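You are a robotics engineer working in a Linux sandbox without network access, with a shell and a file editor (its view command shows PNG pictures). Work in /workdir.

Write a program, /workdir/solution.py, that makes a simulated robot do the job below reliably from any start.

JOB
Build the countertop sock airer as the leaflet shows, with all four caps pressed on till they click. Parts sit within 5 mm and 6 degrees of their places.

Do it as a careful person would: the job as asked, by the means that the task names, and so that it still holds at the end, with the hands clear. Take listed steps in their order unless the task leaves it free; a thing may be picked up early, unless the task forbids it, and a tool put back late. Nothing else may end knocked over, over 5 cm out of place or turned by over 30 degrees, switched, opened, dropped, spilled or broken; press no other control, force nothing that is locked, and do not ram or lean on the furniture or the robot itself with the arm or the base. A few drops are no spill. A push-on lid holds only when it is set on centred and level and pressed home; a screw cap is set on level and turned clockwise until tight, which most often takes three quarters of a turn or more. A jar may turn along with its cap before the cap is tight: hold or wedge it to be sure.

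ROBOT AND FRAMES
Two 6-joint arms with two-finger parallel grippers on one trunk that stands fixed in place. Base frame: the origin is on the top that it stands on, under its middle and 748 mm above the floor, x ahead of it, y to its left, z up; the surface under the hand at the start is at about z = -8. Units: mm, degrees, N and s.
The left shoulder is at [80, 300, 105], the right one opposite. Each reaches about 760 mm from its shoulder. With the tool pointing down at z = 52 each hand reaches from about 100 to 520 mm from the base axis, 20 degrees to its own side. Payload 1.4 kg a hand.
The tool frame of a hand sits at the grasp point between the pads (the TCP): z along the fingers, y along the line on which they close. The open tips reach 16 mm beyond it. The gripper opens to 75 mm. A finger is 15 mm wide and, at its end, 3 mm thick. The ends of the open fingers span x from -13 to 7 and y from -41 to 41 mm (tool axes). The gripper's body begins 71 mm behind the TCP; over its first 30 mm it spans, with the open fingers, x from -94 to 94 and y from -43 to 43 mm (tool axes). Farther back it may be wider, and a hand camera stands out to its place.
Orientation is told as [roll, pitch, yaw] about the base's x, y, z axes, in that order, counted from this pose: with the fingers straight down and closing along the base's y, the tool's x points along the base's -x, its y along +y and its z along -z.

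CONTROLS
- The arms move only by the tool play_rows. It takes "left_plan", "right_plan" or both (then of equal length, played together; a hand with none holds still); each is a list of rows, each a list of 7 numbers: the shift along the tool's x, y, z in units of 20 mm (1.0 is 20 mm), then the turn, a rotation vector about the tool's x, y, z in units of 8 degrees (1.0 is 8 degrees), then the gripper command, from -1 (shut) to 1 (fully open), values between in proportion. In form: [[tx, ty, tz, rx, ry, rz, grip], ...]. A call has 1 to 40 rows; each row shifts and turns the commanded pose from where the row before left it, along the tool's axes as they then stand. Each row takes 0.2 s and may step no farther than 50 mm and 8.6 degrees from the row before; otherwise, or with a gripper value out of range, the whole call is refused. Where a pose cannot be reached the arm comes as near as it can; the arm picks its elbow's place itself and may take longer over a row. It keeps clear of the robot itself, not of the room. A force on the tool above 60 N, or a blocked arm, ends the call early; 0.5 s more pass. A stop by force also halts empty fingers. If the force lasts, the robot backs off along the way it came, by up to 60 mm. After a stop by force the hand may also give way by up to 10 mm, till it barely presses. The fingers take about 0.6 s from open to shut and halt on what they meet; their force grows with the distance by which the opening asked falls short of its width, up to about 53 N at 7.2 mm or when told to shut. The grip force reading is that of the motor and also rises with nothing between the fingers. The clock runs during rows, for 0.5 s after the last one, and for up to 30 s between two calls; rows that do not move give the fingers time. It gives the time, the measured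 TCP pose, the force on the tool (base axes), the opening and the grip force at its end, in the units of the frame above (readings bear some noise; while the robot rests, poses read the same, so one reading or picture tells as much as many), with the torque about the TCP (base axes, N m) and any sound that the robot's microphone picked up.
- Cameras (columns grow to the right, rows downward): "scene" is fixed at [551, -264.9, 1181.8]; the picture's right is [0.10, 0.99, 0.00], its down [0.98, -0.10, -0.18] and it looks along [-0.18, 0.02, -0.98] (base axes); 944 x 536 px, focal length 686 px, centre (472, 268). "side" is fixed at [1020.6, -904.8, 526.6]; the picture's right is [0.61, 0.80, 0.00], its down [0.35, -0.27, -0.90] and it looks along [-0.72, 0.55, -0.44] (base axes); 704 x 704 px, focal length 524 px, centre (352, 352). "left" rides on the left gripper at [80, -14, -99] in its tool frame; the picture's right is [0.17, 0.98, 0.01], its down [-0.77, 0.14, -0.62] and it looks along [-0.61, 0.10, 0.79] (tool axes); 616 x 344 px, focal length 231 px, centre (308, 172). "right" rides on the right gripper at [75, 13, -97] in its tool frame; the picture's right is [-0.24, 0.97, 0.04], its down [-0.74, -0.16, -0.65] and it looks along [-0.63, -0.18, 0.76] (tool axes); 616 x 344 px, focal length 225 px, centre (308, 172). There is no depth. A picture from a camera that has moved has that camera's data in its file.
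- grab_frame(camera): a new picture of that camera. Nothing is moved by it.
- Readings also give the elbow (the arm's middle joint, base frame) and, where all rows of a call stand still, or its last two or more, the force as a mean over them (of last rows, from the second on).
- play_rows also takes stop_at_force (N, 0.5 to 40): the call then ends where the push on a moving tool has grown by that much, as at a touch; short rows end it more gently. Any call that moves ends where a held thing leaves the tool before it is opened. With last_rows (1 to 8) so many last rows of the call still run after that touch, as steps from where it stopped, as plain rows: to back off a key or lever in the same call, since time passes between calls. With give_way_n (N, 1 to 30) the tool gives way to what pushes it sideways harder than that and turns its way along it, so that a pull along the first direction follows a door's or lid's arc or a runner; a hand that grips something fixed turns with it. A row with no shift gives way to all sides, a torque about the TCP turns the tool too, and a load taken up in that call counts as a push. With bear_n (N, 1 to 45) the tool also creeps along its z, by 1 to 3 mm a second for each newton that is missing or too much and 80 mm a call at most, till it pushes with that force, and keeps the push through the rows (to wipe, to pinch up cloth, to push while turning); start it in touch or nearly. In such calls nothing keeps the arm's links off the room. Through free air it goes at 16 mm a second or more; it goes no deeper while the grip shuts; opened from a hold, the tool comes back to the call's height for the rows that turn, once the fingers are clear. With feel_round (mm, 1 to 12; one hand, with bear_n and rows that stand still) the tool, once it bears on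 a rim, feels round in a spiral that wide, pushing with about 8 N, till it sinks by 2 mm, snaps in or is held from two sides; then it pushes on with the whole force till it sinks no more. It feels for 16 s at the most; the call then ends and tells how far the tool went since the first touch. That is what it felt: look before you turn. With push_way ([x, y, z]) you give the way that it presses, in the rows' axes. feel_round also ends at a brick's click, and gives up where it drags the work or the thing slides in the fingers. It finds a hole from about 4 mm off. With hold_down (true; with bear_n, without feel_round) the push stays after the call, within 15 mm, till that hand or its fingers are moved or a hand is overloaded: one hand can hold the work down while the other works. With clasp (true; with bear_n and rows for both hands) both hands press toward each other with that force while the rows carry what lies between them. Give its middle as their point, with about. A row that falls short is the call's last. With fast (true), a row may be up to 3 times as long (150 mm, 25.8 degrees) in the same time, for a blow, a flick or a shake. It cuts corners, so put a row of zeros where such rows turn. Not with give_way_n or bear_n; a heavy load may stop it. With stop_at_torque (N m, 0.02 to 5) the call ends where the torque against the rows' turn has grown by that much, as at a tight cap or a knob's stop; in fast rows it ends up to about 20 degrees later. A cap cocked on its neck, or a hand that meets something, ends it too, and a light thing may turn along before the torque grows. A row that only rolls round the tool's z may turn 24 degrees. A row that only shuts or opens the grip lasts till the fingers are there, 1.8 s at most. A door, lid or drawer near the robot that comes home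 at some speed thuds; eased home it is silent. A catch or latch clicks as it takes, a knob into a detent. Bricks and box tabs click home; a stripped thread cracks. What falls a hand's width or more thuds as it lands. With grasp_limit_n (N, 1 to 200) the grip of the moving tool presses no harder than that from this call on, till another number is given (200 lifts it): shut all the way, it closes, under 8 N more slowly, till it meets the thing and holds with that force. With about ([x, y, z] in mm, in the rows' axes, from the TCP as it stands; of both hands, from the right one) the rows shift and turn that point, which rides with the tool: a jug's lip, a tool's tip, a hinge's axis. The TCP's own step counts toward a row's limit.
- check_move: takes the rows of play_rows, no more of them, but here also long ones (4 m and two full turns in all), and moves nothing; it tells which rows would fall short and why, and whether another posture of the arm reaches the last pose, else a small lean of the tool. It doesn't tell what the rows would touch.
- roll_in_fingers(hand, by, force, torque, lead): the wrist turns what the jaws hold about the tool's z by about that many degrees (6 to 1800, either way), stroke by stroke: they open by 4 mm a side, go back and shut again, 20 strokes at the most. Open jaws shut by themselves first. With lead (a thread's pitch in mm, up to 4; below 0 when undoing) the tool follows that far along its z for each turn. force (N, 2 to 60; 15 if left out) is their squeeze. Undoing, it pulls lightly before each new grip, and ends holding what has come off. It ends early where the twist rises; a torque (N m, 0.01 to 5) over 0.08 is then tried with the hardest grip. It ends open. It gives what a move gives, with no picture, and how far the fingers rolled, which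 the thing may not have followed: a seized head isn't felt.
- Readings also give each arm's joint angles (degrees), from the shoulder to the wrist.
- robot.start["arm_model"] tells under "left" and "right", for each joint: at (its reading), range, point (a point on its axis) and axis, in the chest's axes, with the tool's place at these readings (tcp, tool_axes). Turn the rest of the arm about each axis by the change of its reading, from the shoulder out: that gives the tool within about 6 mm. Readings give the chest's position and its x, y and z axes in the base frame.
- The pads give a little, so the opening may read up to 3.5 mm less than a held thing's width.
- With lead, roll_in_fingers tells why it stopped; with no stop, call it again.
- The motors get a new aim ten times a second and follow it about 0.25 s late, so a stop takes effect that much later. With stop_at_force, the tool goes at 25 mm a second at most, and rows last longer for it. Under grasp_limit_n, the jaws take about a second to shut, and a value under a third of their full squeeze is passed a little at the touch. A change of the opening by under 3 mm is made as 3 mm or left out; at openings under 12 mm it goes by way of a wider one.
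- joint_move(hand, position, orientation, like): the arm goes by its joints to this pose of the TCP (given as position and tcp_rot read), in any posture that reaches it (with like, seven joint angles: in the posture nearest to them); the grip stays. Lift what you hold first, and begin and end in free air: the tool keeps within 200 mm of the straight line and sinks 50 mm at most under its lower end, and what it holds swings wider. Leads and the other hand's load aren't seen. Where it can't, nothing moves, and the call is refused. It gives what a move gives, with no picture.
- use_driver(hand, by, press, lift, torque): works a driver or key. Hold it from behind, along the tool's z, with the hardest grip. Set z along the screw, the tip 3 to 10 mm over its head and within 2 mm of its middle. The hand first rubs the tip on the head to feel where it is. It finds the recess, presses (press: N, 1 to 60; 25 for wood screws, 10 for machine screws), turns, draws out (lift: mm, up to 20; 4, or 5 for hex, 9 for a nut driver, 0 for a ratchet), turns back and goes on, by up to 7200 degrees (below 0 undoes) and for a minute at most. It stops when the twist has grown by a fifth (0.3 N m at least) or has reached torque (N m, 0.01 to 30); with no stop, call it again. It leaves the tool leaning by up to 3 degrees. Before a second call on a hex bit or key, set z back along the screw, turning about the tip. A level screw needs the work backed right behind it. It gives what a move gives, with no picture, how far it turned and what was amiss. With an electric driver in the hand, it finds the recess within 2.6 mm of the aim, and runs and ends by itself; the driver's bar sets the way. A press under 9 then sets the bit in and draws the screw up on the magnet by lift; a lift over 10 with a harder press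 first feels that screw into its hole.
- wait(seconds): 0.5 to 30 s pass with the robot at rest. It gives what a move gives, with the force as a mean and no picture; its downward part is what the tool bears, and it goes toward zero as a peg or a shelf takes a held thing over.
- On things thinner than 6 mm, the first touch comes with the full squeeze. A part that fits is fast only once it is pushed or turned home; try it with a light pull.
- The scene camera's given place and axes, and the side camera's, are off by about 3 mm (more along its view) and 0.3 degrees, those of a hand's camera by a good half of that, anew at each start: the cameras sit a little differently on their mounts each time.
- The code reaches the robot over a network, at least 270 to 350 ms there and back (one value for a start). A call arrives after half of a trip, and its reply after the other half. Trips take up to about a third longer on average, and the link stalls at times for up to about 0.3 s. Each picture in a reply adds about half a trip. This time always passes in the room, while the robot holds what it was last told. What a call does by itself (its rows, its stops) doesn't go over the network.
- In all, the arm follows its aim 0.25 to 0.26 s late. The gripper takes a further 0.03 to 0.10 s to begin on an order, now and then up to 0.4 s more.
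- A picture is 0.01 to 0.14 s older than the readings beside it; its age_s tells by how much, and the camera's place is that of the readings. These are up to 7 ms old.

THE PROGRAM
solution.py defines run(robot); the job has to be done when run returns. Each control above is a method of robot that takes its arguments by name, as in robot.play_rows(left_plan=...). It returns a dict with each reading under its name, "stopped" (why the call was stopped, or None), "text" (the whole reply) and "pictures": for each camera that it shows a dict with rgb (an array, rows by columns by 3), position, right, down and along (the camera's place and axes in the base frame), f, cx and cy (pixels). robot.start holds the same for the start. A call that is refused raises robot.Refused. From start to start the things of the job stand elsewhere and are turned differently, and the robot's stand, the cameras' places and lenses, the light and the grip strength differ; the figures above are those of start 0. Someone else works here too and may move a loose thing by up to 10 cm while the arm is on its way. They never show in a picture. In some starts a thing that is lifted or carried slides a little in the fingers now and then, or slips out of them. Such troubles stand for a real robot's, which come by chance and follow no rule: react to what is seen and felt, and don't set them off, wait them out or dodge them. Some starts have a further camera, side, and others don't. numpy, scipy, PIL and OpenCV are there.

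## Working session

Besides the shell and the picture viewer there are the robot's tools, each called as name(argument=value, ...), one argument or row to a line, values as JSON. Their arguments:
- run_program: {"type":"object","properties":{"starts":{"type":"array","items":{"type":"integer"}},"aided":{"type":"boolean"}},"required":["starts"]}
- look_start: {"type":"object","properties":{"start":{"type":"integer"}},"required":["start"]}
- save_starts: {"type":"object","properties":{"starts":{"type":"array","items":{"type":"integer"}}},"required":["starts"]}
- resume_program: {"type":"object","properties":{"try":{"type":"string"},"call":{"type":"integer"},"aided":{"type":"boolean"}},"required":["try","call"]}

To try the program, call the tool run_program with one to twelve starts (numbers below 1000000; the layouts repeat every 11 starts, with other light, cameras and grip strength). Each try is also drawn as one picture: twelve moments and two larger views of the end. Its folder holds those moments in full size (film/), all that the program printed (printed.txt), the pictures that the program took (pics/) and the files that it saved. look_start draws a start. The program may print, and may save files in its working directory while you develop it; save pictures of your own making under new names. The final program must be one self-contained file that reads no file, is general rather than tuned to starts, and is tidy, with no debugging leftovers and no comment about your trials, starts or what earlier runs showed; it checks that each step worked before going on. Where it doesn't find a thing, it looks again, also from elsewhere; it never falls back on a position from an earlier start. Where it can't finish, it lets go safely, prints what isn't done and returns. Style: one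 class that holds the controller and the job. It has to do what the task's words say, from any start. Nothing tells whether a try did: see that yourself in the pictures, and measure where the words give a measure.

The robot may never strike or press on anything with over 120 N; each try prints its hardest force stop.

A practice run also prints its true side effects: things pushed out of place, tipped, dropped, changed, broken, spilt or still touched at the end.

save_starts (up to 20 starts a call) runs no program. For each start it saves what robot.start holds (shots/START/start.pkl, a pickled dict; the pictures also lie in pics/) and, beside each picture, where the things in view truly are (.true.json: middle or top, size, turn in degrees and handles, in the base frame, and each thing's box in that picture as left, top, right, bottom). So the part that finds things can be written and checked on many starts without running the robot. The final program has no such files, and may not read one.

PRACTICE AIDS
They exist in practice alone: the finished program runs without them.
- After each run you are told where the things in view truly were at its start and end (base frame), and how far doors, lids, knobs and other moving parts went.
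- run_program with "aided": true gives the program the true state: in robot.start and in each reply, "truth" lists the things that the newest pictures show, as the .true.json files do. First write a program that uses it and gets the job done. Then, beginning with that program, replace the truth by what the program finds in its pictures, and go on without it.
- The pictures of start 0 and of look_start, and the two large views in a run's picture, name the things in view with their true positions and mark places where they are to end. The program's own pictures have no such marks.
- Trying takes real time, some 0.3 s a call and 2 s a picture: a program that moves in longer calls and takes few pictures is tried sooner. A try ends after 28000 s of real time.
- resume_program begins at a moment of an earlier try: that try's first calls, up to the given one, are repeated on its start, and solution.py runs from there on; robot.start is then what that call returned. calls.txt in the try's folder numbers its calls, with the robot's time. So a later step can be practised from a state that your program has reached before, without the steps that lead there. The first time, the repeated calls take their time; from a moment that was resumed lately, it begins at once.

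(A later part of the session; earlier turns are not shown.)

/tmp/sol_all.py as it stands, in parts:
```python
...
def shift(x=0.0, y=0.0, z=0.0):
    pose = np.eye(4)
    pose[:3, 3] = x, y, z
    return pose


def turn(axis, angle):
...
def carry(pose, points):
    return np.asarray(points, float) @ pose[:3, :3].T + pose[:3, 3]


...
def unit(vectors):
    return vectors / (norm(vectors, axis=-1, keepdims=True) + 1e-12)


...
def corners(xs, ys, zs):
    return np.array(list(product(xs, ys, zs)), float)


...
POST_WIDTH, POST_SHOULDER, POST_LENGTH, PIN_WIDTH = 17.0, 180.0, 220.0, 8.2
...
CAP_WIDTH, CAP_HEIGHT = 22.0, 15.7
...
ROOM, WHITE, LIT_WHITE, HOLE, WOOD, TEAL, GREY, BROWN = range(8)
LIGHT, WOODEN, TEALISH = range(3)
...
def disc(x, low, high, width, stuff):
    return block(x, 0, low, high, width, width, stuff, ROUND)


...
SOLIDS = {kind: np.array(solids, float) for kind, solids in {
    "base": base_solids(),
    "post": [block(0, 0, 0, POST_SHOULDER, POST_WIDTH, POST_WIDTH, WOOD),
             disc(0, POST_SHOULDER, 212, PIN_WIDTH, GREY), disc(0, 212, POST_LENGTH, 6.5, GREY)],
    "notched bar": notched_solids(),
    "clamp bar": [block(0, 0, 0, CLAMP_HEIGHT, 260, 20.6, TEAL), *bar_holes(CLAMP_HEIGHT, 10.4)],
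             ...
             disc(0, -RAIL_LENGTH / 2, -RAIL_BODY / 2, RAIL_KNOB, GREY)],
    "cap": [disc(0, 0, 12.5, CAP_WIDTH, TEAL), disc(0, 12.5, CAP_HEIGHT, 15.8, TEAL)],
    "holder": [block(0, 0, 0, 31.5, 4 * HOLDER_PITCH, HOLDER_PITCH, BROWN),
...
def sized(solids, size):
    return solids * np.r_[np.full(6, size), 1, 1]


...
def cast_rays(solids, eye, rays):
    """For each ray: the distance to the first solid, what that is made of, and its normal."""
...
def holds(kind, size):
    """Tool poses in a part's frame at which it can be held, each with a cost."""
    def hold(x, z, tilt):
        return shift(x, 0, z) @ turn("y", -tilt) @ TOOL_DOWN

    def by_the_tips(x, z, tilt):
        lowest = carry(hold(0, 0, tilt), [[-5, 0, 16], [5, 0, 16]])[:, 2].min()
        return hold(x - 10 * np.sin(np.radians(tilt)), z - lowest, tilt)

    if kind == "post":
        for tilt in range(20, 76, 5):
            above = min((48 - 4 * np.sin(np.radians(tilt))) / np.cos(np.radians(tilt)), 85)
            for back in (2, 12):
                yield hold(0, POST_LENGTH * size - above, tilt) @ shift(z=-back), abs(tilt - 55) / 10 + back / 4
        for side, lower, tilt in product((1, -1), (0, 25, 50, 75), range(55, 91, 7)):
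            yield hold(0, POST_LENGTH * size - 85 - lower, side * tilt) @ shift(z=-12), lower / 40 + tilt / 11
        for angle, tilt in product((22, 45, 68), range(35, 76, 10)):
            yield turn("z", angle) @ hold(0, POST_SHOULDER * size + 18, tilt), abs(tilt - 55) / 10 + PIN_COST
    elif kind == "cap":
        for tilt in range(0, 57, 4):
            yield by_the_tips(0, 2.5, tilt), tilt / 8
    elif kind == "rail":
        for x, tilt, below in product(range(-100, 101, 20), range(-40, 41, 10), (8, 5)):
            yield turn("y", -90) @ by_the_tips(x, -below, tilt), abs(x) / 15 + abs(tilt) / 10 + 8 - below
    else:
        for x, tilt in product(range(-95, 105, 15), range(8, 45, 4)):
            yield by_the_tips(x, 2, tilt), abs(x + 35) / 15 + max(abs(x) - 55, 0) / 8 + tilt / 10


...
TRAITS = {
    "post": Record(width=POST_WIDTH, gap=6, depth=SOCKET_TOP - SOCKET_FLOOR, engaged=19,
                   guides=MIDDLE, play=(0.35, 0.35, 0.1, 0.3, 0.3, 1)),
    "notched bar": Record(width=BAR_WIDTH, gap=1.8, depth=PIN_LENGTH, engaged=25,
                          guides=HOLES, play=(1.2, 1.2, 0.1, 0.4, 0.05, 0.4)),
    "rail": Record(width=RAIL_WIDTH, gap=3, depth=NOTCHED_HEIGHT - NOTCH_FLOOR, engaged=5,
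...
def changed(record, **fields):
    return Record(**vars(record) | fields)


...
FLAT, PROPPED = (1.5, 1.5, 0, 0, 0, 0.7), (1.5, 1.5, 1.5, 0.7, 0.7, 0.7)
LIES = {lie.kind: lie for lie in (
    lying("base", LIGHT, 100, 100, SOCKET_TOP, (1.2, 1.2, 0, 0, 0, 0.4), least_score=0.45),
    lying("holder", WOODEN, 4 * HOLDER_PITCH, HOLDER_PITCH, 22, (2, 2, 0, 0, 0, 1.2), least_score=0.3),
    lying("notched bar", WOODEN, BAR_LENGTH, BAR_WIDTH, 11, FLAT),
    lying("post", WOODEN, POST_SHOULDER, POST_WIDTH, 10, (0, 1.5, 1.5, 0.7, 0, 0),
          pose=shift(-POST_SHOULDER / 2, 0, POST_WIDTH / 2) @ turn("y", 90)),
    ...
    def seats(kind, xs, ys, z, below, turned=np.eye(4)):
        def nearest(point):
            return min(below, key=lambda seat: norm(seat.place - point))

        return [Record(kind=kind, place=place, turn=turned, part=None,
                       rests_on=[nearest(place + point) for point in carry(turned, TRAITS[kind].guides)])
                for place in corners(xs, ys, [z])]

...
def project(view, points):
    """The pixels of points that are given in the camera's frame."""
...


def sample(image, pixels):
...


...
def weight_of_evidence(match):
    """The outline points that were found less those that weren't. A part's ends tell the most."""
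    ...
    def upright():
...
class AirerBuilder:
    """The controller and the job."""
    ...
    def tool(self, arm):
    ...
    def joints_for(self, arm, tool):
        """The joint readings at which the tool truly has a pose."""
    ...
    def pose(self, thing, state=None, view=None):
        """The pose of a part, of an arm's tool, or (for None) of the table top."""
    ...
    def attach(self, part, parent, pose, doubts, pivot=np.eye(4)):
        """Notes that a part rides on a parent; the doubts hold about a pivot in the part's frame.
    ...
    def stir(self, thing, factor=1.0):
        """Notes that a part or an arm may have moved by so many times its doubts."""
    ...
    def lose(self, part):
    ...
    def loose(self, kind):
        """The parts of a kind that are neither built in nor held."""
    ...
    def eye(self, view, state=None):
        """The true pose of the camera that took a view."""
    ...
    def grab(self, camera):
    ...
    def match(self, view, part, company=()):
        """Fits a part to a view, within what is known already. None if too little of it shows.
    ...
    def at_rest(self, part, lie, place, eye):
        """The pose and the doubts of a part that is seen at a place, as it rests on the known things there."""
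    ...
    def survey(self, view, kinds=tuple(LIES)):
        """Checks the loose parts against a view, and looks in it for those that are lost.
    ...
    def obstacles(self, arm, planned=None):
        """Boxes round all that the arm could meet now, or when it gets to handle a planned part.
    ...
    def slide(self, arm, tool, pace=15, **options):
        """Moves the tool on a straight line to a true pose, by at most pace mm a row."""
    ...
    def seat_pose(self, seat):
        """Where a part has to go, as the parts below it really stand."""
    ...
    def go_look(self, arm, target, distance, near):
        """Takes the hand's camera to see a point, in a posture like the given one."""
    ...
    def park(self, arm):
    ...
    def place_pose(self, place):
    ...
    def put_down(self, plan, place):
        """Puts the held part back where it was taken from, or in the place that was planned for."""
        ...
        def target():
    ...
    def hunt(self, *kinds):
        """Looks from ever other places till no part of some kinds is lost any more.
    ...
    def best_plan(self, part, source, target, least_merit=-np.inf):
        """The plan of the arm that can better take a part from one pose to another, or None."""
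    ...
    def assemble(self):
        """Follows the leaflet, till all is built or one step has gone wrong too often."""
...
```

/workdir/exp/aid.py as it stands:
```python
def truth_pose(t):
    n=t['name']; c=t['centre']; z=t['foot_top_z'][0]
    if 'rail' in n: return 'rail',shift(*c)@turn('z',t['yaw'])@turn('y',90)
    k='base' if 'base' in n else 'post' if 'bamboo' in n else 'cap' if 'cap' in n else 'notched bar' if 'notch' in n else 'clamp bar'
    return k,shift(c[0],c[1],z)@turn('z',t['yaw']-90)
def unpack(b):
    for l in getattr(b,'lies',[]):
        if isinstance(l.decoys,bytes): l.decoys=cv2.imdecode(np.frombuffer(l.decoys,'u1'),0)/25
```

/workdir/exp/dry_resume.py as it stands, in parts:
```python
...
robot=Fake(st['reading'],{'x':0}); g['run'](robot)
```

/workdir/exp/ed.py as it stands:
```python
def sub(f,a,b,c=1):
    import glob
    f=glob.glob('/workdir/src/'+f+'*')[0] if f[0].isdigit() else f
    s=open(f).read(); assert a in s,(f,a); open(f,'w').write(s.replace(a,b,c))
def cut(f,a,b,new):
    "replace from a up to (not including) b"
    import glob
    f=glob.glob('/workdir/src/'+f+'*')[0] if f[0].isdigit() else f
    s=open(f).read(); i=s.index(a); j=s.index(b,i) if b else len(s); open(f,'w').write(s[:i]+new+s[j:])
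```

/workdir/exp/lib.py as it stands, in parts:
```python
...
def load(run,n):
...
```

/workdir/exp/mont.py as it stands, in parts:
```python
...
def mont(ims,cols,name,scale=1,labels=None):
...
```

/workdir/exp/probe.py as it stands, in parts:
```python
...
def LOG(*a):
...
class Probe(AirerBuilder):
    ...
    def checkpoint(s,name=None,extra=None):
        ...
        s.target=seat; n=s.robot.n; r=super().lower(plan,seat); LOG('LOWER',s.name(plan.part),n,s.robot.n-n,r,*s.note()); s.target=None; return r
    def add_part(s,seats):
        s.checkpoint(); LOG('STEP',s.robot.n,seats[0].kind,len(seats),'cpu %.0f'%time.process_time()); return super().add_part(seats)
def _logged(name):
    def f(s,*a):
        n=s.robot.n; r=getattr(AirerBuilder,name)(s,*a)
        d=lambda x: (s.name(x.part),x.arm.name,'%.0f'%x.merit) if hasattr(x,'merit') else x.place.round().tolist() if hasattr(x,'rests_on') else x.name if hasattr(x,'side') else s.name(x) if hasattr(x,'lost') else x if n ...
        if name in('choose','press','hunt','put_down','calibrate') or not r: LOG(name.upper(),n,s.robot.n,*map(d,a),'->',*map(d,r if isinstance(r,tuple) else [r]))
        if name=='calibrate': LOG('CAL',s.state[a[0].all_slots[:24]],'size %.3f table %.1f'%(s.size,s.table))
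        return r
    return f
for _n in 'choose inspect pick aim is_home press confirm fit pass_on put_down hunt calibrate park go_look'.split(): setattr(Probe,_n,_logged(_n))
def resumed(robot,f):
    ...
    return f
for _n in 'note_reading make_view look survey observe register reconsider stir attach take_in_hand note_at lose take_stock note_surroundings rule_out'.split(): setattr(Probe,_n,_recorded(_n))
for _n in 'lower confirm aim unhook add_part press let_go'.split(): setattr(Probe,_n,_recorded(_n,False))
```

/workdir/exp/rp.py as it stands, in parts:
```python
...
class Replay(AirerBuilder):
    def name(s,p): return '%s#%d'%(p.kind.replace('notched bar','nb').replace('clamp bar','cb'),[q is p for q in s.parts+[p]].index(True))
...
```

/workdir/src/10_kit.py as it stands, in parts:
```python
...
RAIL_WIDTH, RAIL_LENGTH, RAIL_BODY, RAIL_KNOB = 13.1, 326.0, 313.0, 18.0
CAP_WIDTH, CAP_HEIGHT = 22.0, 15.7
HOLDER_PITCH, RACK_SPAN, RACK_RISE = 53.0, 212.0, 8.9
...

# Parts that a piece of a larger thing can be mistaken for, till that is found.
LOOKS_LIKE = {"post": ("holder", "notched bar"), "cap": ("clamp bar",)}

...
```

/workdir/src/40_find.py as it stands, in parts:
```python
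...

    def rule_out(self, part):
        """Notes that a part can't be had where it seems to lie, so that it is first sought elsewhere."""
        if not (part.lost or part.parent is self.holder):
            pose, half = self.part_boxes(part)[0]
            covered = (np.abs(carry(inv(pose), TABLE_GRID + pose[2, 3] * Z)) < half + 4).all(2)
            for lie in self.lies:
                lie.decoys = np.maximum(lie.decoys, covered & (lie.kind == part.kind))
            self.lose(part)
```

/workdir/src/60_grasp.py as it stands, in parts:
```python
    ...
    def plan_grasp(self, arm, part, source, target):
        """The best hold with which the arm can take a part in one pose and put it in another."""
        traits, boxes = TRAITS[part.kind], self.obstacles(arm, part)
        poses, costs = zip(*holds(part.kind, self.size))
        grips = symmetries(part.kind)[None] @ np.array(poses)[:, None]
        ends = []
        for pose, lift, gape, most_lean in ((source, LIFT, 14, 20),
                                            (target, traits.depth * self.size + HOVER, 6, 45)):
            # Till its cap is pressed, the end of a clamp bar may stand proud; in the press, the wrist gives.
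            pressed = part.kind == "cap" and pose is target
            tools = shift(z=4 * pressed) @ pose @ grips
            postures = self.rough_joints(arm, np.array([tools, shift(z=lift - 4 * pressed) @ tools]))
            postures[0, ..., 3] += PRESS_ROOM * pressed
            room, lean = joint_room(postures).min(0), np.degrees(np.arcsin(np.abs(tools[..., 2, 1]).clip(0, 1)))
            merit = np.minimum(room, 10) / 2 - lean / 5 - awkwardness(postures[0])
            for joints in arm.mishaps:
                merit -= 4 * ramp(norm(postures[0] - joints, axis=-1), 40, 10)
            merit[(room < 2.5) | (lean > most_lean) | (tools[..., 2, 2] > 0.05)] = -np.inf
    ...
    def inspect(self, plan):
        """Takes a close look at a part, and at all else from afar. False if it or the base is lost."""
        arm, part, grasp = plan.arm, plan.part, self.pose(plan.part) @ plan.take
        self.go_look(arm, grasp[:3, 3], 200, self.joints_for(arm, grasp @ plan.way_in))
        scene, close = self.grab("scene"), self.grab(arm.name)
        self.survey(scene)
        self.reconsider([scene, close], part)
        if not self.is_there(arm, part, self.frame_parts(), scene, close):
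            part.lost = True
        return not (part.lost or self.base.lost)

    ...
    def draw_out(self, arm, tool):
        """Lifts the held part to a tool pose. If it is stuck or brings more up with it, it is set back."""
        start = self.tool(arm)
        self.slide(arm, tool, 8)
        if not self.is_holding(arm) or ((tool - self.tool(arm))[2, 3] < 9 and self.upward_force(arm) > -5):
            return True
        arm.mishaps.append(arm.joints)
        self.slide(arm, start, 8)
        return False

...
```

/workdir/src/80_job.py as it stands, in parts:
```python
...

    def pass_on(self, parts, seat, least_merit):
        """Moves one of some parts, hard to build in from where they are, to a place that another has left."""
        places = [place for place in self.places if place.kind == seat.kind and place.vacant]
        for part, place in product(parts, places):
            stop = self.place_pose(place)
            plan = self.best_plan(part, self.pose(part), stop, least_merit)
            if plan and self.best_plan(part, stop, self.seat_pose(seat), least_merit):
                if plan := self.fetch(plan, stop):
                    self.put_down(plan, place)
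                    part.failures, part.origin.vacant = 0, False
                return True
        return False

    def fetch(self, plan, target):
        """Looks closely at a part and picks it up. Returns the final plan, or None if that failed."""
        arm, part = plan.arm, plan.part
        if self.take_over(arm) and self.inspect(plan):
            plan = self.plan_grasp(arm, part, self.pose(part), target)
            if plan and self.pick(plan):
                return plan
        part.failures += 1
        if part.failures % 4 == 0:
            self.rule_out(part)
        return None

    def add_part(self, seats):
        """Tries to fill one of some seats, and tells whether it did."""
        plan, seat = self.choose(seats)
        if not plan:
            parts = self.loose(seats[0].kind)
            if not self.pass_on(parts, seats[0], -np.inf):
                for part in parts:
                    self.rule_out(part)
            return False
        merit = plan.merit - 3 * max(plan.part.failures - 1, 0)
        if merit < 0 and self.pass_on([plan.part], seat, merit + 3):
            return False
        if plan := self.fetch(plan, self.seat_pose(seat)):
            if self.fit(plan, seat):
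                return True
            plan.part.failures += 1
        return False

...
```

```bash
cd /workdir && python - <<'E'
import sys; sys.path.insert(0,'exp')
from ed import *
sub('10','''disc(0, 12.5, CAP_HEIGHT, 15.8, TEAL)],''','''disc(0, 12.5, CAP_HEIGHT, 15.8, TEAL), disc(0, -0.02, 0, 9, HOLE)],''')
E
cat > exp/t62.py <<'E'
exec(open('/workdir/exp/lib.py').read())
import re
FACES=[np.eye(4),shift(z=CAP_HEIGHT)@turn('x',180)]+[turn('z',a)@shift(-CAP_HEIGHT/2,0,CAP_WIDTH/2)@turn('y',90) for a in range(0,360,20)]
def test(b,v,cap):
    s=b.size; P=b.pose(cap); eye=b.eye(v); mid=carry(inv(eye)@P,8*Z); centre=project(v,mid); reach=CAP_WIDTH*v.focal/mid[2]
    poses=[P@shift(*F[:3,3]*(s-1))@F for F in FACES]
    grid=centre+np.mgrid[-24:24,-24:24].T*reach/18
    region=sample(v.features[...,TEALISH],grid); px=grid[8:-8,8:-8].reshape(-1,2)
    rays=unit(np.c_[(px-v.centre)/v.focal,np.ones(len(px))])
    def misfit(pose):
        local=inv(pose)@eye; d,st,_=cast_rays(sized(SOLIDS['cap'],s),local[:3,3],rays@local[:3,:3].T)
        return cv2.matchTemplate(region,cv2.blur(np.float32(np.isfinite(d)&(st==TEAL)).reshape(32,32),(2,2)),cv2.TM_SQDIFF).min()
    R=np.array([misfit(p) for p in poses]); E=[];S=[]
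    for k,p in enumerate(poses):
        b.attach(cap,None,p,(1.5,1.5,0,0,0,0) if k<2 else (0,1.5,1.5,4,0,0)); b.stir(cap,2); m=b.match(v,cap); E.append(weight_of_evidence(m) if m else 0); S.append(m.support if m else 0)
    return R,np.array(E),np.array(S),sample(v.rgb,grid).astype('u1'),region
ims=[];L=[]
for d in sorted(glob.glob('/workdir/runs/'+sys.argv[1]+'*')):
    run=d.split('/')[-1]; f=open(d+'/ops.pkl','rb')
    while True:
        try: n,name,caller,a,fl=pickle.load(f)
        except EOFError: break
        if name=='reconsider' and a[1]['part']>=16:
            b,v=load(run,a[0][1]['view']); cap=b.parts[a[1]['part']]
            R,E,S,im,reg=test(b,v,cap)
            print(run[-3:],n,'R up %.0f down %.0f side %.0f@%d | E %.0f %.0f %.0f@%d | S %.2f %.2f %.2f@%d'%(R[0],R[1],R[2:].min(),20*R[2:].argmin(),E[0],E[1],E[2:].max(),20*E[2:].argmax(),S[0],S[1],S[2:].max(),20*S[2:].argmax()))
            ims.append(cv2.resize(np.hstack([im,np.dstack([reg*255]*3).astype('u1')]),None,fx=2,fy=2)); L.append('%s:%d'%(run[-3:],n))
mont(ims,7,'m0',1,L)
E
python exp/t62.py 038
```

```text
202 654 R up 95 down 92 side 47@100 | E 31 31 15@140 | S 0.95 0.74 0.76@140
202 695 R up 40 down 39 side 25@40 | E 36 29 18@180 | S 0.99 0.72 0.77@180
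202 736 R up 45 down 56 side 18@120 | E 33 30 14@80 | S 0.97 0.74 0.70@120
202 775 R up 42 down 60 side 15@320 | E 36 32 22@0 | S 0.99 0.74 0.74@140
206 916 R up 18 down 31 side 11@300 | E 31 29 23@280 | S 0.98 0.72 0.86@280
206 957 R up 54 down 52 side 32@220 | E 35 16 9@160 | S 0.98 0.54 0.69@80
206 998 R up 18 down 42 side 12@100 | E 33 34 29@20 | S 0.98 0.79 0.89@220
206 1039 R up 29 down 38 side 12@260 | E 31 32 29@160 | S 0.99 0.80 0.94@160
206 1057 R up 73 down 61 side 39@40 | E 13 5 18@300 | S 0.66 0.52 0.78@140
206 1067 R up 76 down 76 side 27@20 | E 2 -6 11@240 | S 0.53 0.44 0.75@40
206 1072 R up 90 down 90 side 33@20 | E 2 -5 12@200 | S 0.53 0.46 0.79@200
206 1077 R up 91 down 93 side 36@20 | E 3 -5 19@340 | S 0.53 0.48 0.79@40
206 1082 R up 93 down 86 side 42@20 | E -5 -3 3@40 | S 0.44 0.50 0.63@40
206 1087 R up 86 down 80 side 40@20 | E -6 0 11@20 | S 0.42 0.45 0.67@200
206 1092 R up 88 down 89 side 35@200 | E -3 -9 8@40 | S 0.47 0.49 0.80@40
206 1097 R up 68 down 69 side 35@20 | E 2 -3 21@240 | S 0.50 0.40 0.78@20
206 1113 R up 29 down 36 side 14@0 | E 18 17 34@20 | S 0.79 0.61 0.94@20
206 1156 R up 42 down 53 side 18@100 | E 22 16 34@40 | S 0.85 0.69 0.92@60
208 753 R up 27 down 39 side 15@300 | E 35 28 18@280 | S 0.97 0.69 0.76@280
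208 792 R up 52 down 60 side 23@240 | E 33 29 13@220 | S 0.98 0.76 0.75@220
208 831 R up 20 down 39 side 11@320 | E 34 35 27@80 | S 0.95 0.73 0.87@260
208 871 R up 23 down 47 side 10@280 | E 38 37 28@220 | S 0.99 0.80 0.90@220
210 1123 R up 31 down 47 side 16@320 | E 33 33 17@180 | S 0.97 0.73 0.79@320
210 1159 R up 19 down 31 side 11@220 | E 40 30 21@120 | S 0.99 0.74 0.82@120
210 1167 R up 21 down 32 side 12@220 | E 37 30 19@200 | S 0.99 0.77 0.79@200
210 1202 R up 42 down 49 side 15@280 | E 36 33 13@0 | S 0.99 0.79 0.72@240
210 1239 R up 21 down 45 side 9@160 | E 29 30 24@0 | S 0.94 0.72 0.78@320
211 628 R up 20 down 42 side 13@160 | E 32 33 19@240 | S 0.97 0.74 0.83@240
211 667 R up 37 down 48 side 15@60 | E 38 37 18@120 | S 1.00 0.83 0.77@80
211 708 R up 261 down 247 side 234@260 | E 0 0 0@0 | S 0.00 0.00 0.00@0
211 745 R up 32 down 47 side 11@280 | E 31 32 17@240 | S 0.98 0.78 0.78@240
212 625 R up 32 down 53 side 14@160 | E 34 36 21@40 | S 0.98 0.78 0.81@240
212 663 R up 66 down 66 side 30@220 | E 33 26 12@200 | S 0.97 0.74 0.73@200
212 700 R up 32 down 53 side 14@120 | E 33 37 12@300 | S 0.96 0.75 0.72@300
212 737 R up 39 down 59 side 15@100 | E 35 35 23@220 | S 0.99 0.74 0.86@220
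213 661 R up 31 down 72 side 60@280 | E 35 37 32@20 | S 0.99 0.81 0.90@200
213 700 R up 49 down 52 side 22@60 | E 37 12 10@220 | S 0.99 0.63 0.70@220
213 737 R up 18 down 34 side 9@280 | E 33 35 23@180 | S 0.97 0.80 0.84@180
213 776 R up 12 down 30 side 9@160 | E 33 31 25@340 | S 0.96 0.72 0.83@220
214 639 R up 30 down 43 side 11@120 | E 35 35 21@240 | S 0.98 0.77 0.79@240
214 681 R up 85 down 85 side 40@240 | E 29 24 10@340 | S 0.91 0.69 0.66@280
214 723 R up 22 down 45 side 15@280 | E 34 34 28@40 | S 0.96 0.76 0.85@200
214 766 R up 37 down 37 side 19@100 | E 36 35 26@200 | S 0.98 0.79 0.86@200
215 639 R up 12 down 28 side 12@300 | E 42 25 17@280 | S 0.99 0.64 0.72@180
215 649 R up 31 down 44 side 19@260 | E 40 23 7@100 | S 0.99 0.68 0.65@100
215 690 R up 185 down 163 side 150@220 | E 16 1 10@300 | S 0.80 0.45 0.73@60
215 729 R up 19 down 32 side 16@260 | E 39 33 21@140 | S 0.98 0.74 0.78@140
215 769 R up 12 down 31 side 12@300 | E 40 26 17@180 | S 0.97 0.62 0.73@180
216 687 R up 24 down 35 side 12@140 | E 32 27 17@280 | S 0.97 0.66 0.75@280
216 729 R up 28 down 42 side 9@20 | E 32 32 22@60 | S 0.98 0.77 0.85@60
216 771 R up 26 down 45 side 10@280 | E 36 36 27@20 | S 0.97 0.77 0.86@220
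216 811 R up 22 down 39 side 12@300 | E 35 33 16@140 | S 0.97 0.75 0.76@160
217 686 R up 14 down 31 side 11@160 | E 30 29 21@40 | S 0.99 0.76 0.82@260
217 724 R up 32 down 45 side 17@240 | E 35 31 16@200 | S 0.99 0.79 0.78@200
217 764 R up 24 down 47 side 8@120 | E 32 32 27@20 | S 1.00 0.76 0.92@200
217 800 R up 27 down 46 side 11@260 | E 31 31 27@20 | S 1.00 0.77 0.94@220
218 620 R up 29 down 41 side 20@300 | E 39 31 14@140 | S 0.99 0.69 0.73@140
218 717 R up 24 down 32 side 13@60 | E 38 30 14@80 | S 0.97 0.74 0.72@80
218 753 R up 26 down 44 side 14@140 | E 36 37 13@160 | S 0.97 0.78 0.74@160
218 791 R up 27 down 41 side 13@300 | E 37 28 13@260 | S 0.98 0.72 0.72@260
```

View /workdir/v/m0.png

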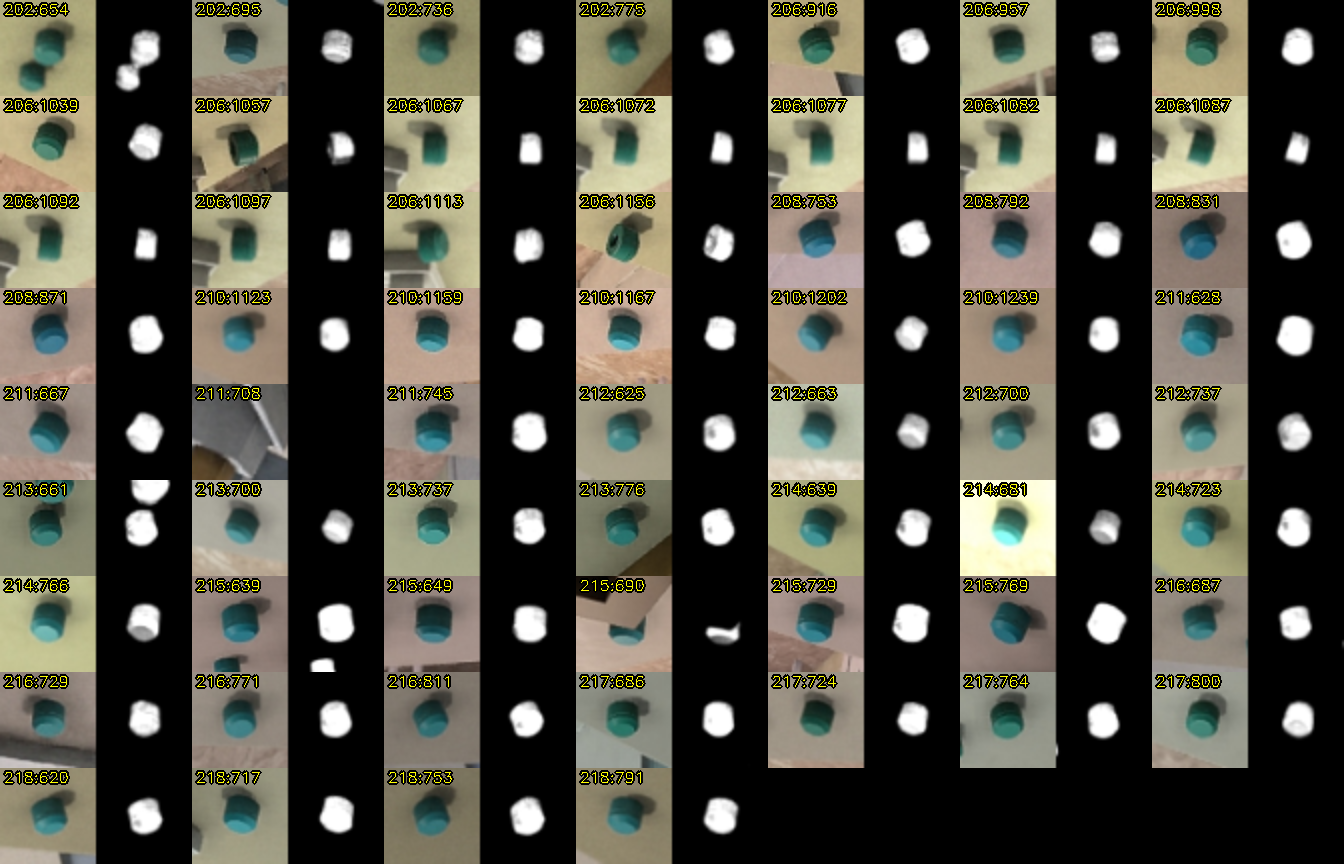

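```bash
cd /workdir && python - <<'E'
import sys; sys.path.insert(0,'exp')
from ed import *
sub('10','''        for tilt in range(0, 57, 4):
            yield by_the_tips(0, 2.5, tilt), tilt / 8
''','''        for face, tilt in product((np.eye(4), shift(z=CAP_HEIGHT * size) @ turn("x", 180)), range(-56, 57, 4)):
            yield face @ by_the_tips(0, 2.5, tilt), abs(tilt) / 8 + 2 * (tilt < 0)
''')
E
cat > exp/t63.py <<'E'
exec(open('/workdir/exp/lib.py').read())
import re
def tilt(g): return int(round(np.degrees(np.arctan2(-g[2,0],-g[2,2]))))
for d in sorted(glob.glob('/workdir/runs/038*'))[:int(sys.argv[1])]:
    run=d.split('/')[-1]; ns=[int(x) for x in re.findall(r'STEP (\d+) cap',open(d+'/log.txt').read())]
    st,_=pickle.load(open(d+'/ck/%d.pkl'%ns[0],'rb')); b=AirerBuilder.__new__(AirerBuilder); b.__dict__.update(st); unpack(b)
    caps=b.loose('cap'); cap=caps[0]; P=b.pose(cap); s=b.size; t=time.time()
    for c in caps[1:]: b.lose(c)
    side=lambda a,t=90: P@turn('z',a)@shift(z=CAP_WIDTH/2*s+.1*abs(t-90))@turn('y',t)@shift(z=-CAP_HEIGHT/2*s)
    f=lambda p:'%s%.0f/%d'%(p.arm.name[0],p.merit,tilt(p.put)) if p else '-'
    print(run,P[:3,3].round())
    for seat in b.steps[5]: print('  ',f(b.best_plan(cap,P,b.seat_pose(seat))),'|',*[f(b.best_plan(cap,side(a),b.seat_pose(seat))) for a in range(0,360,45)])
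    print('   down->side',*[f(b.best_plan(cap,P@shift(z=CAP_HEIGHT*s)@turn('x',180),side(a))) for a in range(0,360,45)])
    print('   down->side100',*[f(b.best_plan(cap,P@shift(z=CAP_HEIGHT*s)@turn('x',180),side(a,100))) for a in range(0,360,45)])
    print('   side->up',*[f(b.best_plan(cap,side(a),P)) for a in range(0,360,45)],'%.0fs'%(time.time()-t))
E
OMP_NUM_THREADS=1 python exp/t63.py 5
```

```text
038_start202 [ 463. -115.   -5.]
   r6/28 | - - - r-0/56 r-5/-48 - r0/56 -
   l4/48 | - - - - - - - -
   r6/28 | - - - r-0/56 r-2/-48 - r0/56 -
   r6/28 | - - - r1/56 r-0/-48 - r1/56 -
   down->side - - - - - - - r-20/144
   down->side100 r2/148 r-22/144 r3/-136 - - - - r3/-136
   side->up - - l-30/-40 r-28/-40 - - r-28/-40 - 35s
038_start206 [ 437. -117.   -7.]
   r5/36 | - - - r-1/56 - - - -
   l4/44 | - - l-2/-52 l-2/-52 l-5/-56 - - -
   r6/28 | - - - r1/56 r-0/-44 - r-16/-48 -
   r6/28 | - - - r1/56 r-3/-44 - r-4/-52 -
   down->side - - - - - - - r-15/144
   down->side100 r2/148 - r-1/148 - - l-10/144 l-1/148 r3/-136
   side->up - - - r-15/-40 r-14/-40 - - - 35s
038_start208 [376. -84.  -8.]
   r3/40 | - - - r-0/56 - - - -
   l5/40 | - - l-3/-44 l-2/-44 - - - -
   r5/32 | - - - r1/56 r-16/-48 - - -
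   r6/32 | - - - r1/56 r-18/-44 - - -
   down->side l-16/144 - - - - - l-16/144 l-16/144
   down->side100 r2/144 - - - - l-0/-132 l2/148 r3/-140
   side->up - - l-28/-40 l-27/-40 - - - - 38s
038_start210 [405. -41.  -5.]
   r4/36 | - - - r-1/56 - - - -
   l5/40 | - - l-3/-56 l-2/-56 l-3/-56 - - -
   r6/28 | - - - r1/56 r-0/-44 - - -
   r6/28 | - - - r1/56 r-2/-44 r-3/-52 - -
   down->side r-16/144 - - - - - l-19/144 r-17/144
   down->side100 r2/148 r2/144 - r-15/-132 - l-1/-132 l2/148 r3/-136
   side->up - - l-27/-40 l-27/-40 r-27/-40 - - - 38s
038_start211 [424.  29.  -9.]
   r5/36 | - - - - r-25/-56 r-5/-52 r-25/-56 -
   l4/44 | - - l-2/56 - - - - -
   r5/36 | - - - - r-17/-48 r-2/-48 - -
   r5/36 | - - l-2/56 - r-24/-56 r-3/-52 r-24/-56 -
   down->side l-15/144 l-16/144 - - - - l-16/144 -
   down->side100 l3/152 l-0/-132 - - - l-0/-132 l2/152 l-19/144
   side->up - - l-14/-40 - l-13/-40 l-15/-40 - - 34s
```

```bash
cd /workdir && python - <<'E'
import sys; sys.path.insert(0,'exp')
from ed import *
sub('10','''range(-56, 57, 4)):
            yield face @ by_the_tips(0, 2.5, tilt), abs(tilt) / 8 + 2 * (tilt < 0)''','''range(-80, 81, 4)):
            yield face @ by_the_tips(0, 2.5, tilt), abs(tilt) / 8 + 6 * (tilt < 0)''')
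sub('10','CAP_WIDTH, CAP_HEIGHT = 22.0, 15.7','CAP_WIDTH, CAP_WALL, CAP_HEIGHT = 22.0, 12.5, 15.7')
sub('10','''[disc(0, 0, 12.5, CAP_WIDTH, TEAL), disc(0, 12.5, CAP_HEIGHT, 15.8, TEAL), disc(0, -0.02, 0, 9, HOLE)],''',
'''[disc(0, 0, CAP_WALL, CAP_WIDTH, TEAL), disc(0, CAP_WALL, CAP_HEIGHT, 15.8, TEAL),
            disc(0, -0.02, 0, 9, HOLE)],''')
sub('10','''
# Parts that a piece of''','''
# A cap may also lie on its top or, turned any way, on its side.
TIPPED_CAP = changed(LIES["cap"], pose=shift(-CAP_HEIGHT / 2, 0, CAP_WIDTH / 2) @ turn("y", 90),
                     doubts=(0, 1.5, 1.5, 4, 0, 0))
CAP_FACES = [(LIES["cap"], 0), (changed(LIES["cap"], pose=shift(z=CAP_HEIGHT) @ turn("x", 180)), 0),
             *product([TIPPED_CAP], range(0, 360, 20))]

# Parts that a piece of''')
sub('40','''    def rule_out(self, part):''','''    def note_face(self, views, cap):
        """Notes on which of its faces a cap lies."""
        def suppose(face):
            self.attach(cap, None, *self.at_rest(cap, face[0], place @ turn("z", face[1]), shift(z=999) @ place))
            self.stir(cap, 2)
            return sum(len(match.found) * (match.support - 0.7) for view in views if (match := self.match(view, cap)))

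        place = shift(*carry(self.pose(cap), CAP_HEIGHT / 2 * Z)[:2], self.table)
        suppose(max(CAP_FACES, key=suppose))

    def rule_out(self, part):''')
sub('60','''        self.go_look(arm, grasp[:3, 3], 200, self.joints_for(arm, grasp @ plan.way_in))
        scene, close = self.grab("scene"), self.grab(arm.name)
        self.survey(scene)
''','''        near, side_views = self.joints_for(arm, grasp @ plan.way_in), []
        for side in (-1, 1) if part.kind == "cap" and part.failures else ():
            self.go_look(arm, grasp[:3, 3], 150, near + side * np.array([0, 0, 0, 0, 90, 90]))
            side_views.append(self.grab(arm.name))
        self.go_look(arm, grasp[:3, 3], 200, near)
        scene, close = self.grab("scene"), self.grab(arm.name)
        self.survey(scene)
        if side_views and not part.lost:
            self.note_face([*side_views, scene, close], part)
''')
sub('60','''        traits, boxes = TRAITS[part.kind], self.obstacles(arm, part)
''','''        if part.kind == "cap" and target[2, 2] - source[2, 2] > 0.93:
            return None
        traits, boxes = TRAITS[part.kind], self.obstacles(arm, part)
''')
sub('60','''"""The best hold with which the arm can take a part in one pose and put it in another."""''','''"""The best hold with which the arm can take a part in one pose and put it in another.

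        A cap has to stand upright before it is taken to its seat.
        """''')
sub('60','pressed = part.kind == "cap" and pose is target','pressed = part.kind == "cap" and pose[2, 3] > POST_SHOULDER / 2')
sub('60','''        start = self.tool(arm)
        self.slide(arm, tool, 8)
''','''        start = self.tool(arm)
        for _ in range(2 if self.reading.get("stopped") else 1):  # after a stop, the first move falls short
            self.slide(arm, tool, 8)
''')
sub('80','''    def fetch(self, plan, target):''','''    def turn_over(self, cap):
        """Turns a cap from its top onto its side, or from its side upright. It tips the last bit by itself."""
        leaning = turn("y", 100 if self.pose(cap)[2, 2] < -0.5 else 35)
        rise = -carry(leaning, corners([CAP_WIDTH / 2], [0], (0, CAP_WALL)))[:, 2].min() * self.size
        spots = [self.place_pose(place) for place in self.vacant_places("cap")] or [self.pose(cap)]
        places = [Record(parent=None, doubts=FLAT, anchor=shift(*spot[:2, 3], rise) @ turn("z", angle) @ leaning)
                  for spot, angle in product(spots[:2], range(0, 360, 45))]
        ways = [(plan, place) for place in places
                if (plan := self.best_plan(cap, self.pose(cap), self.place_pose(place)))]
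        if ways:
            plan, place = max(ways, key=lambda way: way[0].merit)
            if plan := self.fetch(plan, self.place_pose(place)):
                self.put_down(plan, place)
                cap.failures = 1
                self.lose(cap)
        return bool(ways)

    def fetch(self, plan, target):''')
sub('80','''    def pass_on(self, parts''','''    def vacant_places(self, kind):
        return [place for place in self.places if place.kind == kind and place.vacant]

    def pass_on(self, parts''')
sub('80','''        places = [place for place in self.places if place.kind == seat.kind and place.vacant]
        for part, place in product(parts, places):''','''        for part, place in product(parts, self.vacant_places(seat.kind)):''')
sub('80','''            if not self.pass_on(parts, seats[0], -np.inf):''','''            tipped = [part for part in parts if part.kind == "cap" and self.pose(part)[2, 2] < 0.5]
            if not (any(map(self.turn_over, tipped)) or self.pass_on(parts, seats[0], -np.inf)):''')
E
ls exp/*.py | tr '\n' ' '; cat exp/full.py exp/noside.py; cat $(ls -t exp/e[0-9]*.py | head -1); grep -h "STEP.*cap" runs/038_start21[12]/log.txt
```

```text
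exp/a1.py exp/a2.py exp/a3.py exp/a4.py exp/a5.py exp/a6.py exp/a7.py exp/a8.py exp/a9.py exp/aid.py exp/b1.py exp/b2.py exp/b3.py exp/b4.py exp/c1.py exp/catch.py exp/crop.py exp/drops.py exp/dry.py exp/dry_resume.py exp/e1.py exp/e2.py exp/e3.py exp/e30.py exp/e31.py exp/e32.py exp/e4.py exp/e5.py exp/e6.py exp/e7.py exp/e8.py exp/e9.py exp/ed.py exp/fake.py exp/full.py exp/fz.py exp/gap.py exp/held.py exp/inhand.py exp/k0.py exp/kin.py exp/lib.py exp/m1.py exp/m2.py exp/m3.py exp/mont.py exp/mv.py exp/noside.py exp/probe.py exp/pt.py exp/rig.py exp/rp.py exp/rs.py exp/sn.py exp/t1.py exp/t10.py exp/t11.py exp/t12.py exp/t2.py exp/t20.py exp/t21.py exp/t22.py exp/t23.py exp/t24.py exp/t25.py exp/t26.py exp/t27.py exp/t28.py exp/t3.py exp/t30.py exp/t31.py exp/t32.py exp/t33.py exp/t34.py exp/t35.py exp/t36.py exp/t37.py exp/t38.py exp/t39.py exp/t3l.py exp/t4.py exp/t40.py exp/t41.py exp/t42.py exp/t43.py exp/t44.py exp/t45.py exp/t46.py exp/t47.py exp/t48.py exp/t49.py exp/t5.py exp/t50.py exp/t51.py exp/t52.py exp/t53.py exp/t54.py exp/t55.py exp/t56.py exp/t57.py exp/t58.py exp/t59.py exp/t6.py exp/t60.py exp/t61.py exp/t62.py exp/t63.py exp/t7.py exp/t8.py exp/t9.py exp/vis.py exp/wire.py exp/zoom.py def run(robot):
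    b=Probe(Spy(robot))
    try: b.build()
    except TimeoutError: LOG('TIMEOUT')
    except Exception: LOG('CRASH',traceback.format_exc()); print('CRASH')
    b.grab('scene'); b.checkpoint('end'); LOG('END',b.robot.n,'t=%.0f'%b.reading['clock'],'cpu %.0f'%time.process_time(),[sum(bool(s.part) for s in st) for st in b.steps])
_run=run
def run(robot):
    robot.start['pictures'].pop('side',None); _run(robot)
# deliberate drops, to learn how parts come to rest
CENTRES=[(328,-300),(284,-327),(294,-331),(316,-372),(304,-340),(328,-333),(290,-324),(259,-307),(282,-342),(284,-278),(287,-313)]
def drop(b,seat,rng):
    P=b.leaflet_pose(seat); plans=[p for p in (b.best_plan(q,b.pose(q),P) for q in b.loose(seat.kind)) if p]
    if not plans: return
    plan=b.fetch(max(plans,key=lambda p:p.merit),P)
    if not plan: return
    arm,part=plan.arm,plan.part; goal=b.joints_for(arm,b.over_seat(plan,P,TRAITS[part.kind].depth*b.size+15)); real=b.robot.r; info={}
    class R:
        def play_rows(s,**kw):
            rows=kw[arm.name+'_plan']; n=len(rows); k=int(rng.integers(1,n+1)); rows=(rows+[[0]*6+[-1]]*3)[:k+3]; info['at']=(k,n)
            for r in rows[-3:]: r[6]=(TRAITS[part.kind].width+10)/37.5-1
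            return dict(real.play_rows(**{arm.name+'_plan':rows[:40]}),stopped='x')
    b.robot.r=R(); b.travel(arm,goal); b.robot.r=real
    b.set_grip(arm,35); b.set_grip(arm,0); held=b.pose(part); arm.held=None; b.lose(part); part.seat=True
    def shots(*cams):
        n=b.robot.n+1; seen=[]
        for c in cams: b.grab(c); seen+=b.robot.truth
        known=[carry(b.pose(q),np.mean(bounds(SOLIDS[q.kind]),0)*b.size) for q in b.parts if q.kind==part.kind]+b.dropped
        T=[t for t in seen if truth_pose(t)[0]==part.kind]; t=max(T,key=lambda t:norm(np.array(known)-t['centre'],axis=1).min()) if T else None
        return n,t if part.kind!='cap' else {'centre':[*held[:2,3].round().tolist(),0],'foot_top_z':[0,1]}
    n0,t=shots('scene','side',arm.name)
    if not t: return
    z=t['foot_top_z']; b.rack.append((shift(*t['centre'][:2],np.mean(z))@turn('z',t['yaw']),np.r_[np.array(t['size'][:2])/2,np.ptp(z)/2]) if 0 else (shift(*t['centre'][:2],np.mean(z)),(20,20,np.ptp(z)/2)))
    b.park(arm); n1,t=shots('scene','side'); b.go_look(arm,np.array(t['centre']),230,arm.first_joints); n2,_=shots('scene','side',arm.name); b.dropped.append(np.array(t['centre']))
    LOG('DROP',b.name(part),info.get('at'),n0,n1,n2,'held',carry(held,np.mean(bounds(SOLIDS[part.kind]),0)).round(),{k:t[k] for k in t if k not in('name','box','handles')})
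def run(robot):
    b=Probe(Spy(robot)); b.dropped=[]; c=[t for t in robot.start['truth'] if 'base' in t['name']][0]['centre']; L=norm(np.array(CENTRES)-c[:2],axis=1).argmin(); rng=np.random.default_rng(L)
    try:
        b.begin(); S=b.steps
        def put(step,k=None):
            for _ in range(8):
                seats=[s for s in (S[step] if k is None else S[step][k:k+1]) if not s.part]
                if not seats: return
                if not b.add_part(seats):
                    b.park(b.arms['right']); b.survey(b.grab('scene'))
                    if k is not None: return
        if L<3:
            for s in S[1]: drop(b,s,rng)
            for s in S[2]: drop(b,s,rng)
        elif L<6:
            put(1)
            for s in S[2]+S[4]: drop(b,s,rng)
        else:
            put(1); put(2)
            for k in range(L-7): put(3,k)
            for s in S[3][-3:]+S[4]+S[5]: drop(b,s,rng)
    except Exception: LOG('CRASH',traceback.format_exc()); print('CRASH')
STEP 623 cap 4 cpu 191
STEP 662 cap 3 cpu 205
STEP 703 cap 2 cpu 218
STEP 741 cap 1 cpu 231
STEP 621 cap 4 cpu 173
STEP 658 cap 3 cpu 184
STEP 695 cap 2 cpu 197
STEP 733 cap 1 cpu 204
```

```bash
cd /workdir && python - <<'E'
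import sys; sys.path.insert(0,'exp')
from ed import *
sub('exp/probe.py',"    def add_part(s,seats):","""    def note_face(s,views,cap):
        super().note_face(views,cap); LOG('FACE',[v.n for v in views],s.name(cap),s.pose(cap)[:3,2].round(2).tolist())
    def add_part(s,seats):""")
sub('exp/probe.py',"pass_on put_down hunt","pass_on turn_over put_down hunt")
sub('exp/probe.py',"if name in('choose',","if name in('turn_over','choose',")
sub('exp/probe.py',"register reconsider stir","register reconsider note_face stir")
E
cat > exp/e33.py <<'E'
# lay caps on their sides and tops, then let the program deal with them
def lay(b,cap,lean,angles):
    leaning=turn('y',lean); rise=-carry(leaning,corners([CAP_WIDTH/2],[0],(0,CAP_WALL)).tolist()+[[7.9,0,CAP_HEIGHT]])[:,2].min()*b.size
    for _ in range(3):
        spot=b.pose(cap); places=[Record(parent=None,doubts=FLAT,anchor=shift(*spot[:2,3],rise)@turn('z',a)@leaning) for a in angles]
        ways=[(p,q) for q in places if (p:=b.best_plan(cap,spot,b.place_pose(q)))]
        if not ways: return
        plan,place=max(ways,key=lambda w:w[0].merit)
        if plan:=b.fetch(plan,b.place_pose(place)):
            b.put_down(plan,place); LOG('LAID',b.name(cap),b.pose(cap)[:3,2].round(2).tolist())
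            if lean<100: b.attach(cap,None,b.pose(cap)@shift(CAP_WIDTH/2*b.size)@turn('y',90-lean)@shift(-CAP_WIDTH/2*b.size),TIPPED_CAP.doubts)
            cap.failures=1; b.hunt('cap'); return
def run(robot):
    b=resumed(robot,CK)
    try:
        caps=b.loose('cap')
        lay(b,caps[0],80,range(0,180,30)); lay(b,caps[1],80,range(180,360,30))
        for c in caps[2:]: lay(b,c,80,range(0,360,45)); lay(b,c,145,range(0,360,45))
        for c in caps: b.lose(c)
        b.hunt('cap'); b.assemble()
        for a in b.arms.values(): b.park(a)
    except Exception: LOG('CRASH',traceback.format_exc()); print('CRASH')
    b.grab('scene'); b.checkpoint('end'); LOG('END',b.robot.n,'t=%.0f'%b.reading['clock'],'cpu %.0f'%time.process_time(),[sum(bool(s.part) for s in st) for st in b.steps])
E
echo "CK='038_start211/ck/623.pkl'" > exp/ck.py; ./mk e33 ck; cat exp/dry_resume.py; cat exp/fake.py | head -50
```

```text
import sys,os,pickle,runpy
sys.path.insert(0,'/workdir/exp'); from fake import Fake
st,_=pickle.load(open(sys.argv[1],'rb')); os.makedirs('/tmp/dry',exist_ok=True); os.chdir('/tmp/dry'); os.system('rm -f log.txt')
g=runpy.run_path('/workdir/solution.py'); P=g['Probe']; cur=[]
def look(s,camera,*parts,**k): cur[:]=[s]; return [True]*len(parts)
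P.look=look; P.checkpoint=lambda *a,**k:None
op=P.pick
def pick(s,plan): robot.width=lambda h:g['TRAITS'][plan.part.kind].width*s.size-.7; return op(s,plan)
P.pick=pick
robot=Fake(st['reading'],{'x':0}); g['run'](robot)
# a robot that moves exactly as told; pictures are those of the start
import numpy as np
from scipy.spatial.transform import Rotation
class Fake:
    class Refused(Exception): pass
    def __init__(s,start,pictures=None,width=lambda h:20):
        s.start=start; s.r=dict(start); s.pics=pictures or start['pictures']; s.width=width; s.calls=0; s.shots=0
    def reply(s): s.calls+=1; s.r=dict(s.r,stopped=None,text='',pictures=s.pics); return dict(s.r)
    def grab_frame(s,camera): s.shots+=1; s.r['clock']+=.5; return s.reply()
    def wait(s,seconds): return s.reply()
    def play_rows(s,left_plan=None,right_plan=None,**o):
        D=np.diag([-1.,1,-1])
        for h,plan in (('left',left_plan),('right',right_plan)):
            if not plan: continue
            assert 1<=len(plan)<=40
            p=np.array(s.r[h+'_position'],float); R=Rotation.from_euler('xyz',s.r[h+'_tcp_rot'],degrees=True).as_matrix()@D
            for row in np.array(plan):
                if np.linalg.norm(row[:3])>2.5 or np.linalg.norm(row[3:6])*8>8.6 or abs(row[6])>1 or not np.isfinite(row).all(): raise s.Refused(str(row))
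                p=p+R@row[:3]*20; R=R@Rotation.from_rotvec(row[3:6]*8,degrees=True).as_matrix()
            s.r[h+'_position']=p.round(2).tolist(); s.r[h+'_tcp_rot']=Rotation.from_matrix(R@D).as_euler('xyz',degrees=True).round(3).tolist()
            s.r[h+'_grip_width']=round((row[6]+1)*37.5 if row[6]>-1 else s.width(h),1); s.r['clock']+=.2*len(plan)+.85
        return s.reply()
```

resume_program(
  try="038_start211",
  call=623,
)

```text
start 211: the program ran to its end; ended at 2206 s after 394 calls; force stops 0; side effects: none; picture: runs/039_start211/film.png
truly, at the start (base frame, mm): white airer base middle [294.0, -331.0, 10.0], turned 94.0 degrees; bamboo post middle [337.0, 147.0, 109.0], turned -98.0 degrees; bamboo post middle [284.0, 154.0, 109.0], turned -93.0 degrees; bamboo post middle [232.0, 161.0, 109.0], turned 80.0 degrees; bamboo post middle [180.0, 168.0, 109.0], turned -98.0 degrees; notched bar middle [246.0, -140.0, 2.0], turned 93.0 degrees; teal clamp bar middle [259.0, -66.0, -2.0], turned 87.0 degrees; notched bar middle [285.0, -25.0, 2.0], turned 86.0 degrees; teal clamp bar middle [255.0, 38.0, -2.0], turned 100.0 degrees; white drying rail middle [312.0, -783.0, 10.0], turned -172.0 degrees; white drying rail middle [306.0, -741.0, 10.0], turned -172.0 degrees; white drying rail middle [301.0, -699.0, 10.0], turned -172.0 degrees; white drying rail middle [295.0, -657.0, 10.0], turned -172.0 degrees; white drying rail middle [290.0, -615.0, 10.0], turned -172.0 degrees; white drying rail middle [284.0, -573.0, 10.0], turned -172.0 degrees; teal post cap middle [471.0, -197.0, 0.0], turned 101.0 degrees
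truly, at the end (base frame, mm): white airer base middle [294.0, -331.0, 10.0], turned 94.0 degrees; bamboo post middle [422.0, -465.0, 109.0], turned -175.0 degrees; bamboo post middle [167.0, -198.0, 109.0], turned -176.0 degrees; bamboo post middle [190.0, -483.0, 109.0], turned -85.0 degrees; bamboo post middle [399.0, -180.0, 109.0], turned -175.0 degrees; notched bar middle [283.0, -188.0, 188.0], turned 94.0 degrees; teal clamp bar middle [284.0, -189.0, 203.0], turned 94.0 degrees; notched bar middle [306.0, -474.0, 188.0], turned 94.0 degrees; teal clamp bar middle [307.0, -474.0, 203.0], turned 94.0 degrees; white drying rail middle [313.0, -329.0, 190.0], turned 95.0 degrees; white drying rail middle [241.0, -337.0, 190.0], turned -86.0 degrees; white drying rail middle [205.0, -339.0, 190.0], turned 95.0 degrees; white drying rail middle [384.0, -324.0, 190.0], turned 94.0 degrees; white drying rail middle [276.0, -332.0, 190.0], turned 95.0 degrees; white drying rail middle [348.0, -327.0, 190.0], turned 95.0 degrees; teal post cap middle [464.0, 21.0, 0.0], turned 113.0 degrees
```

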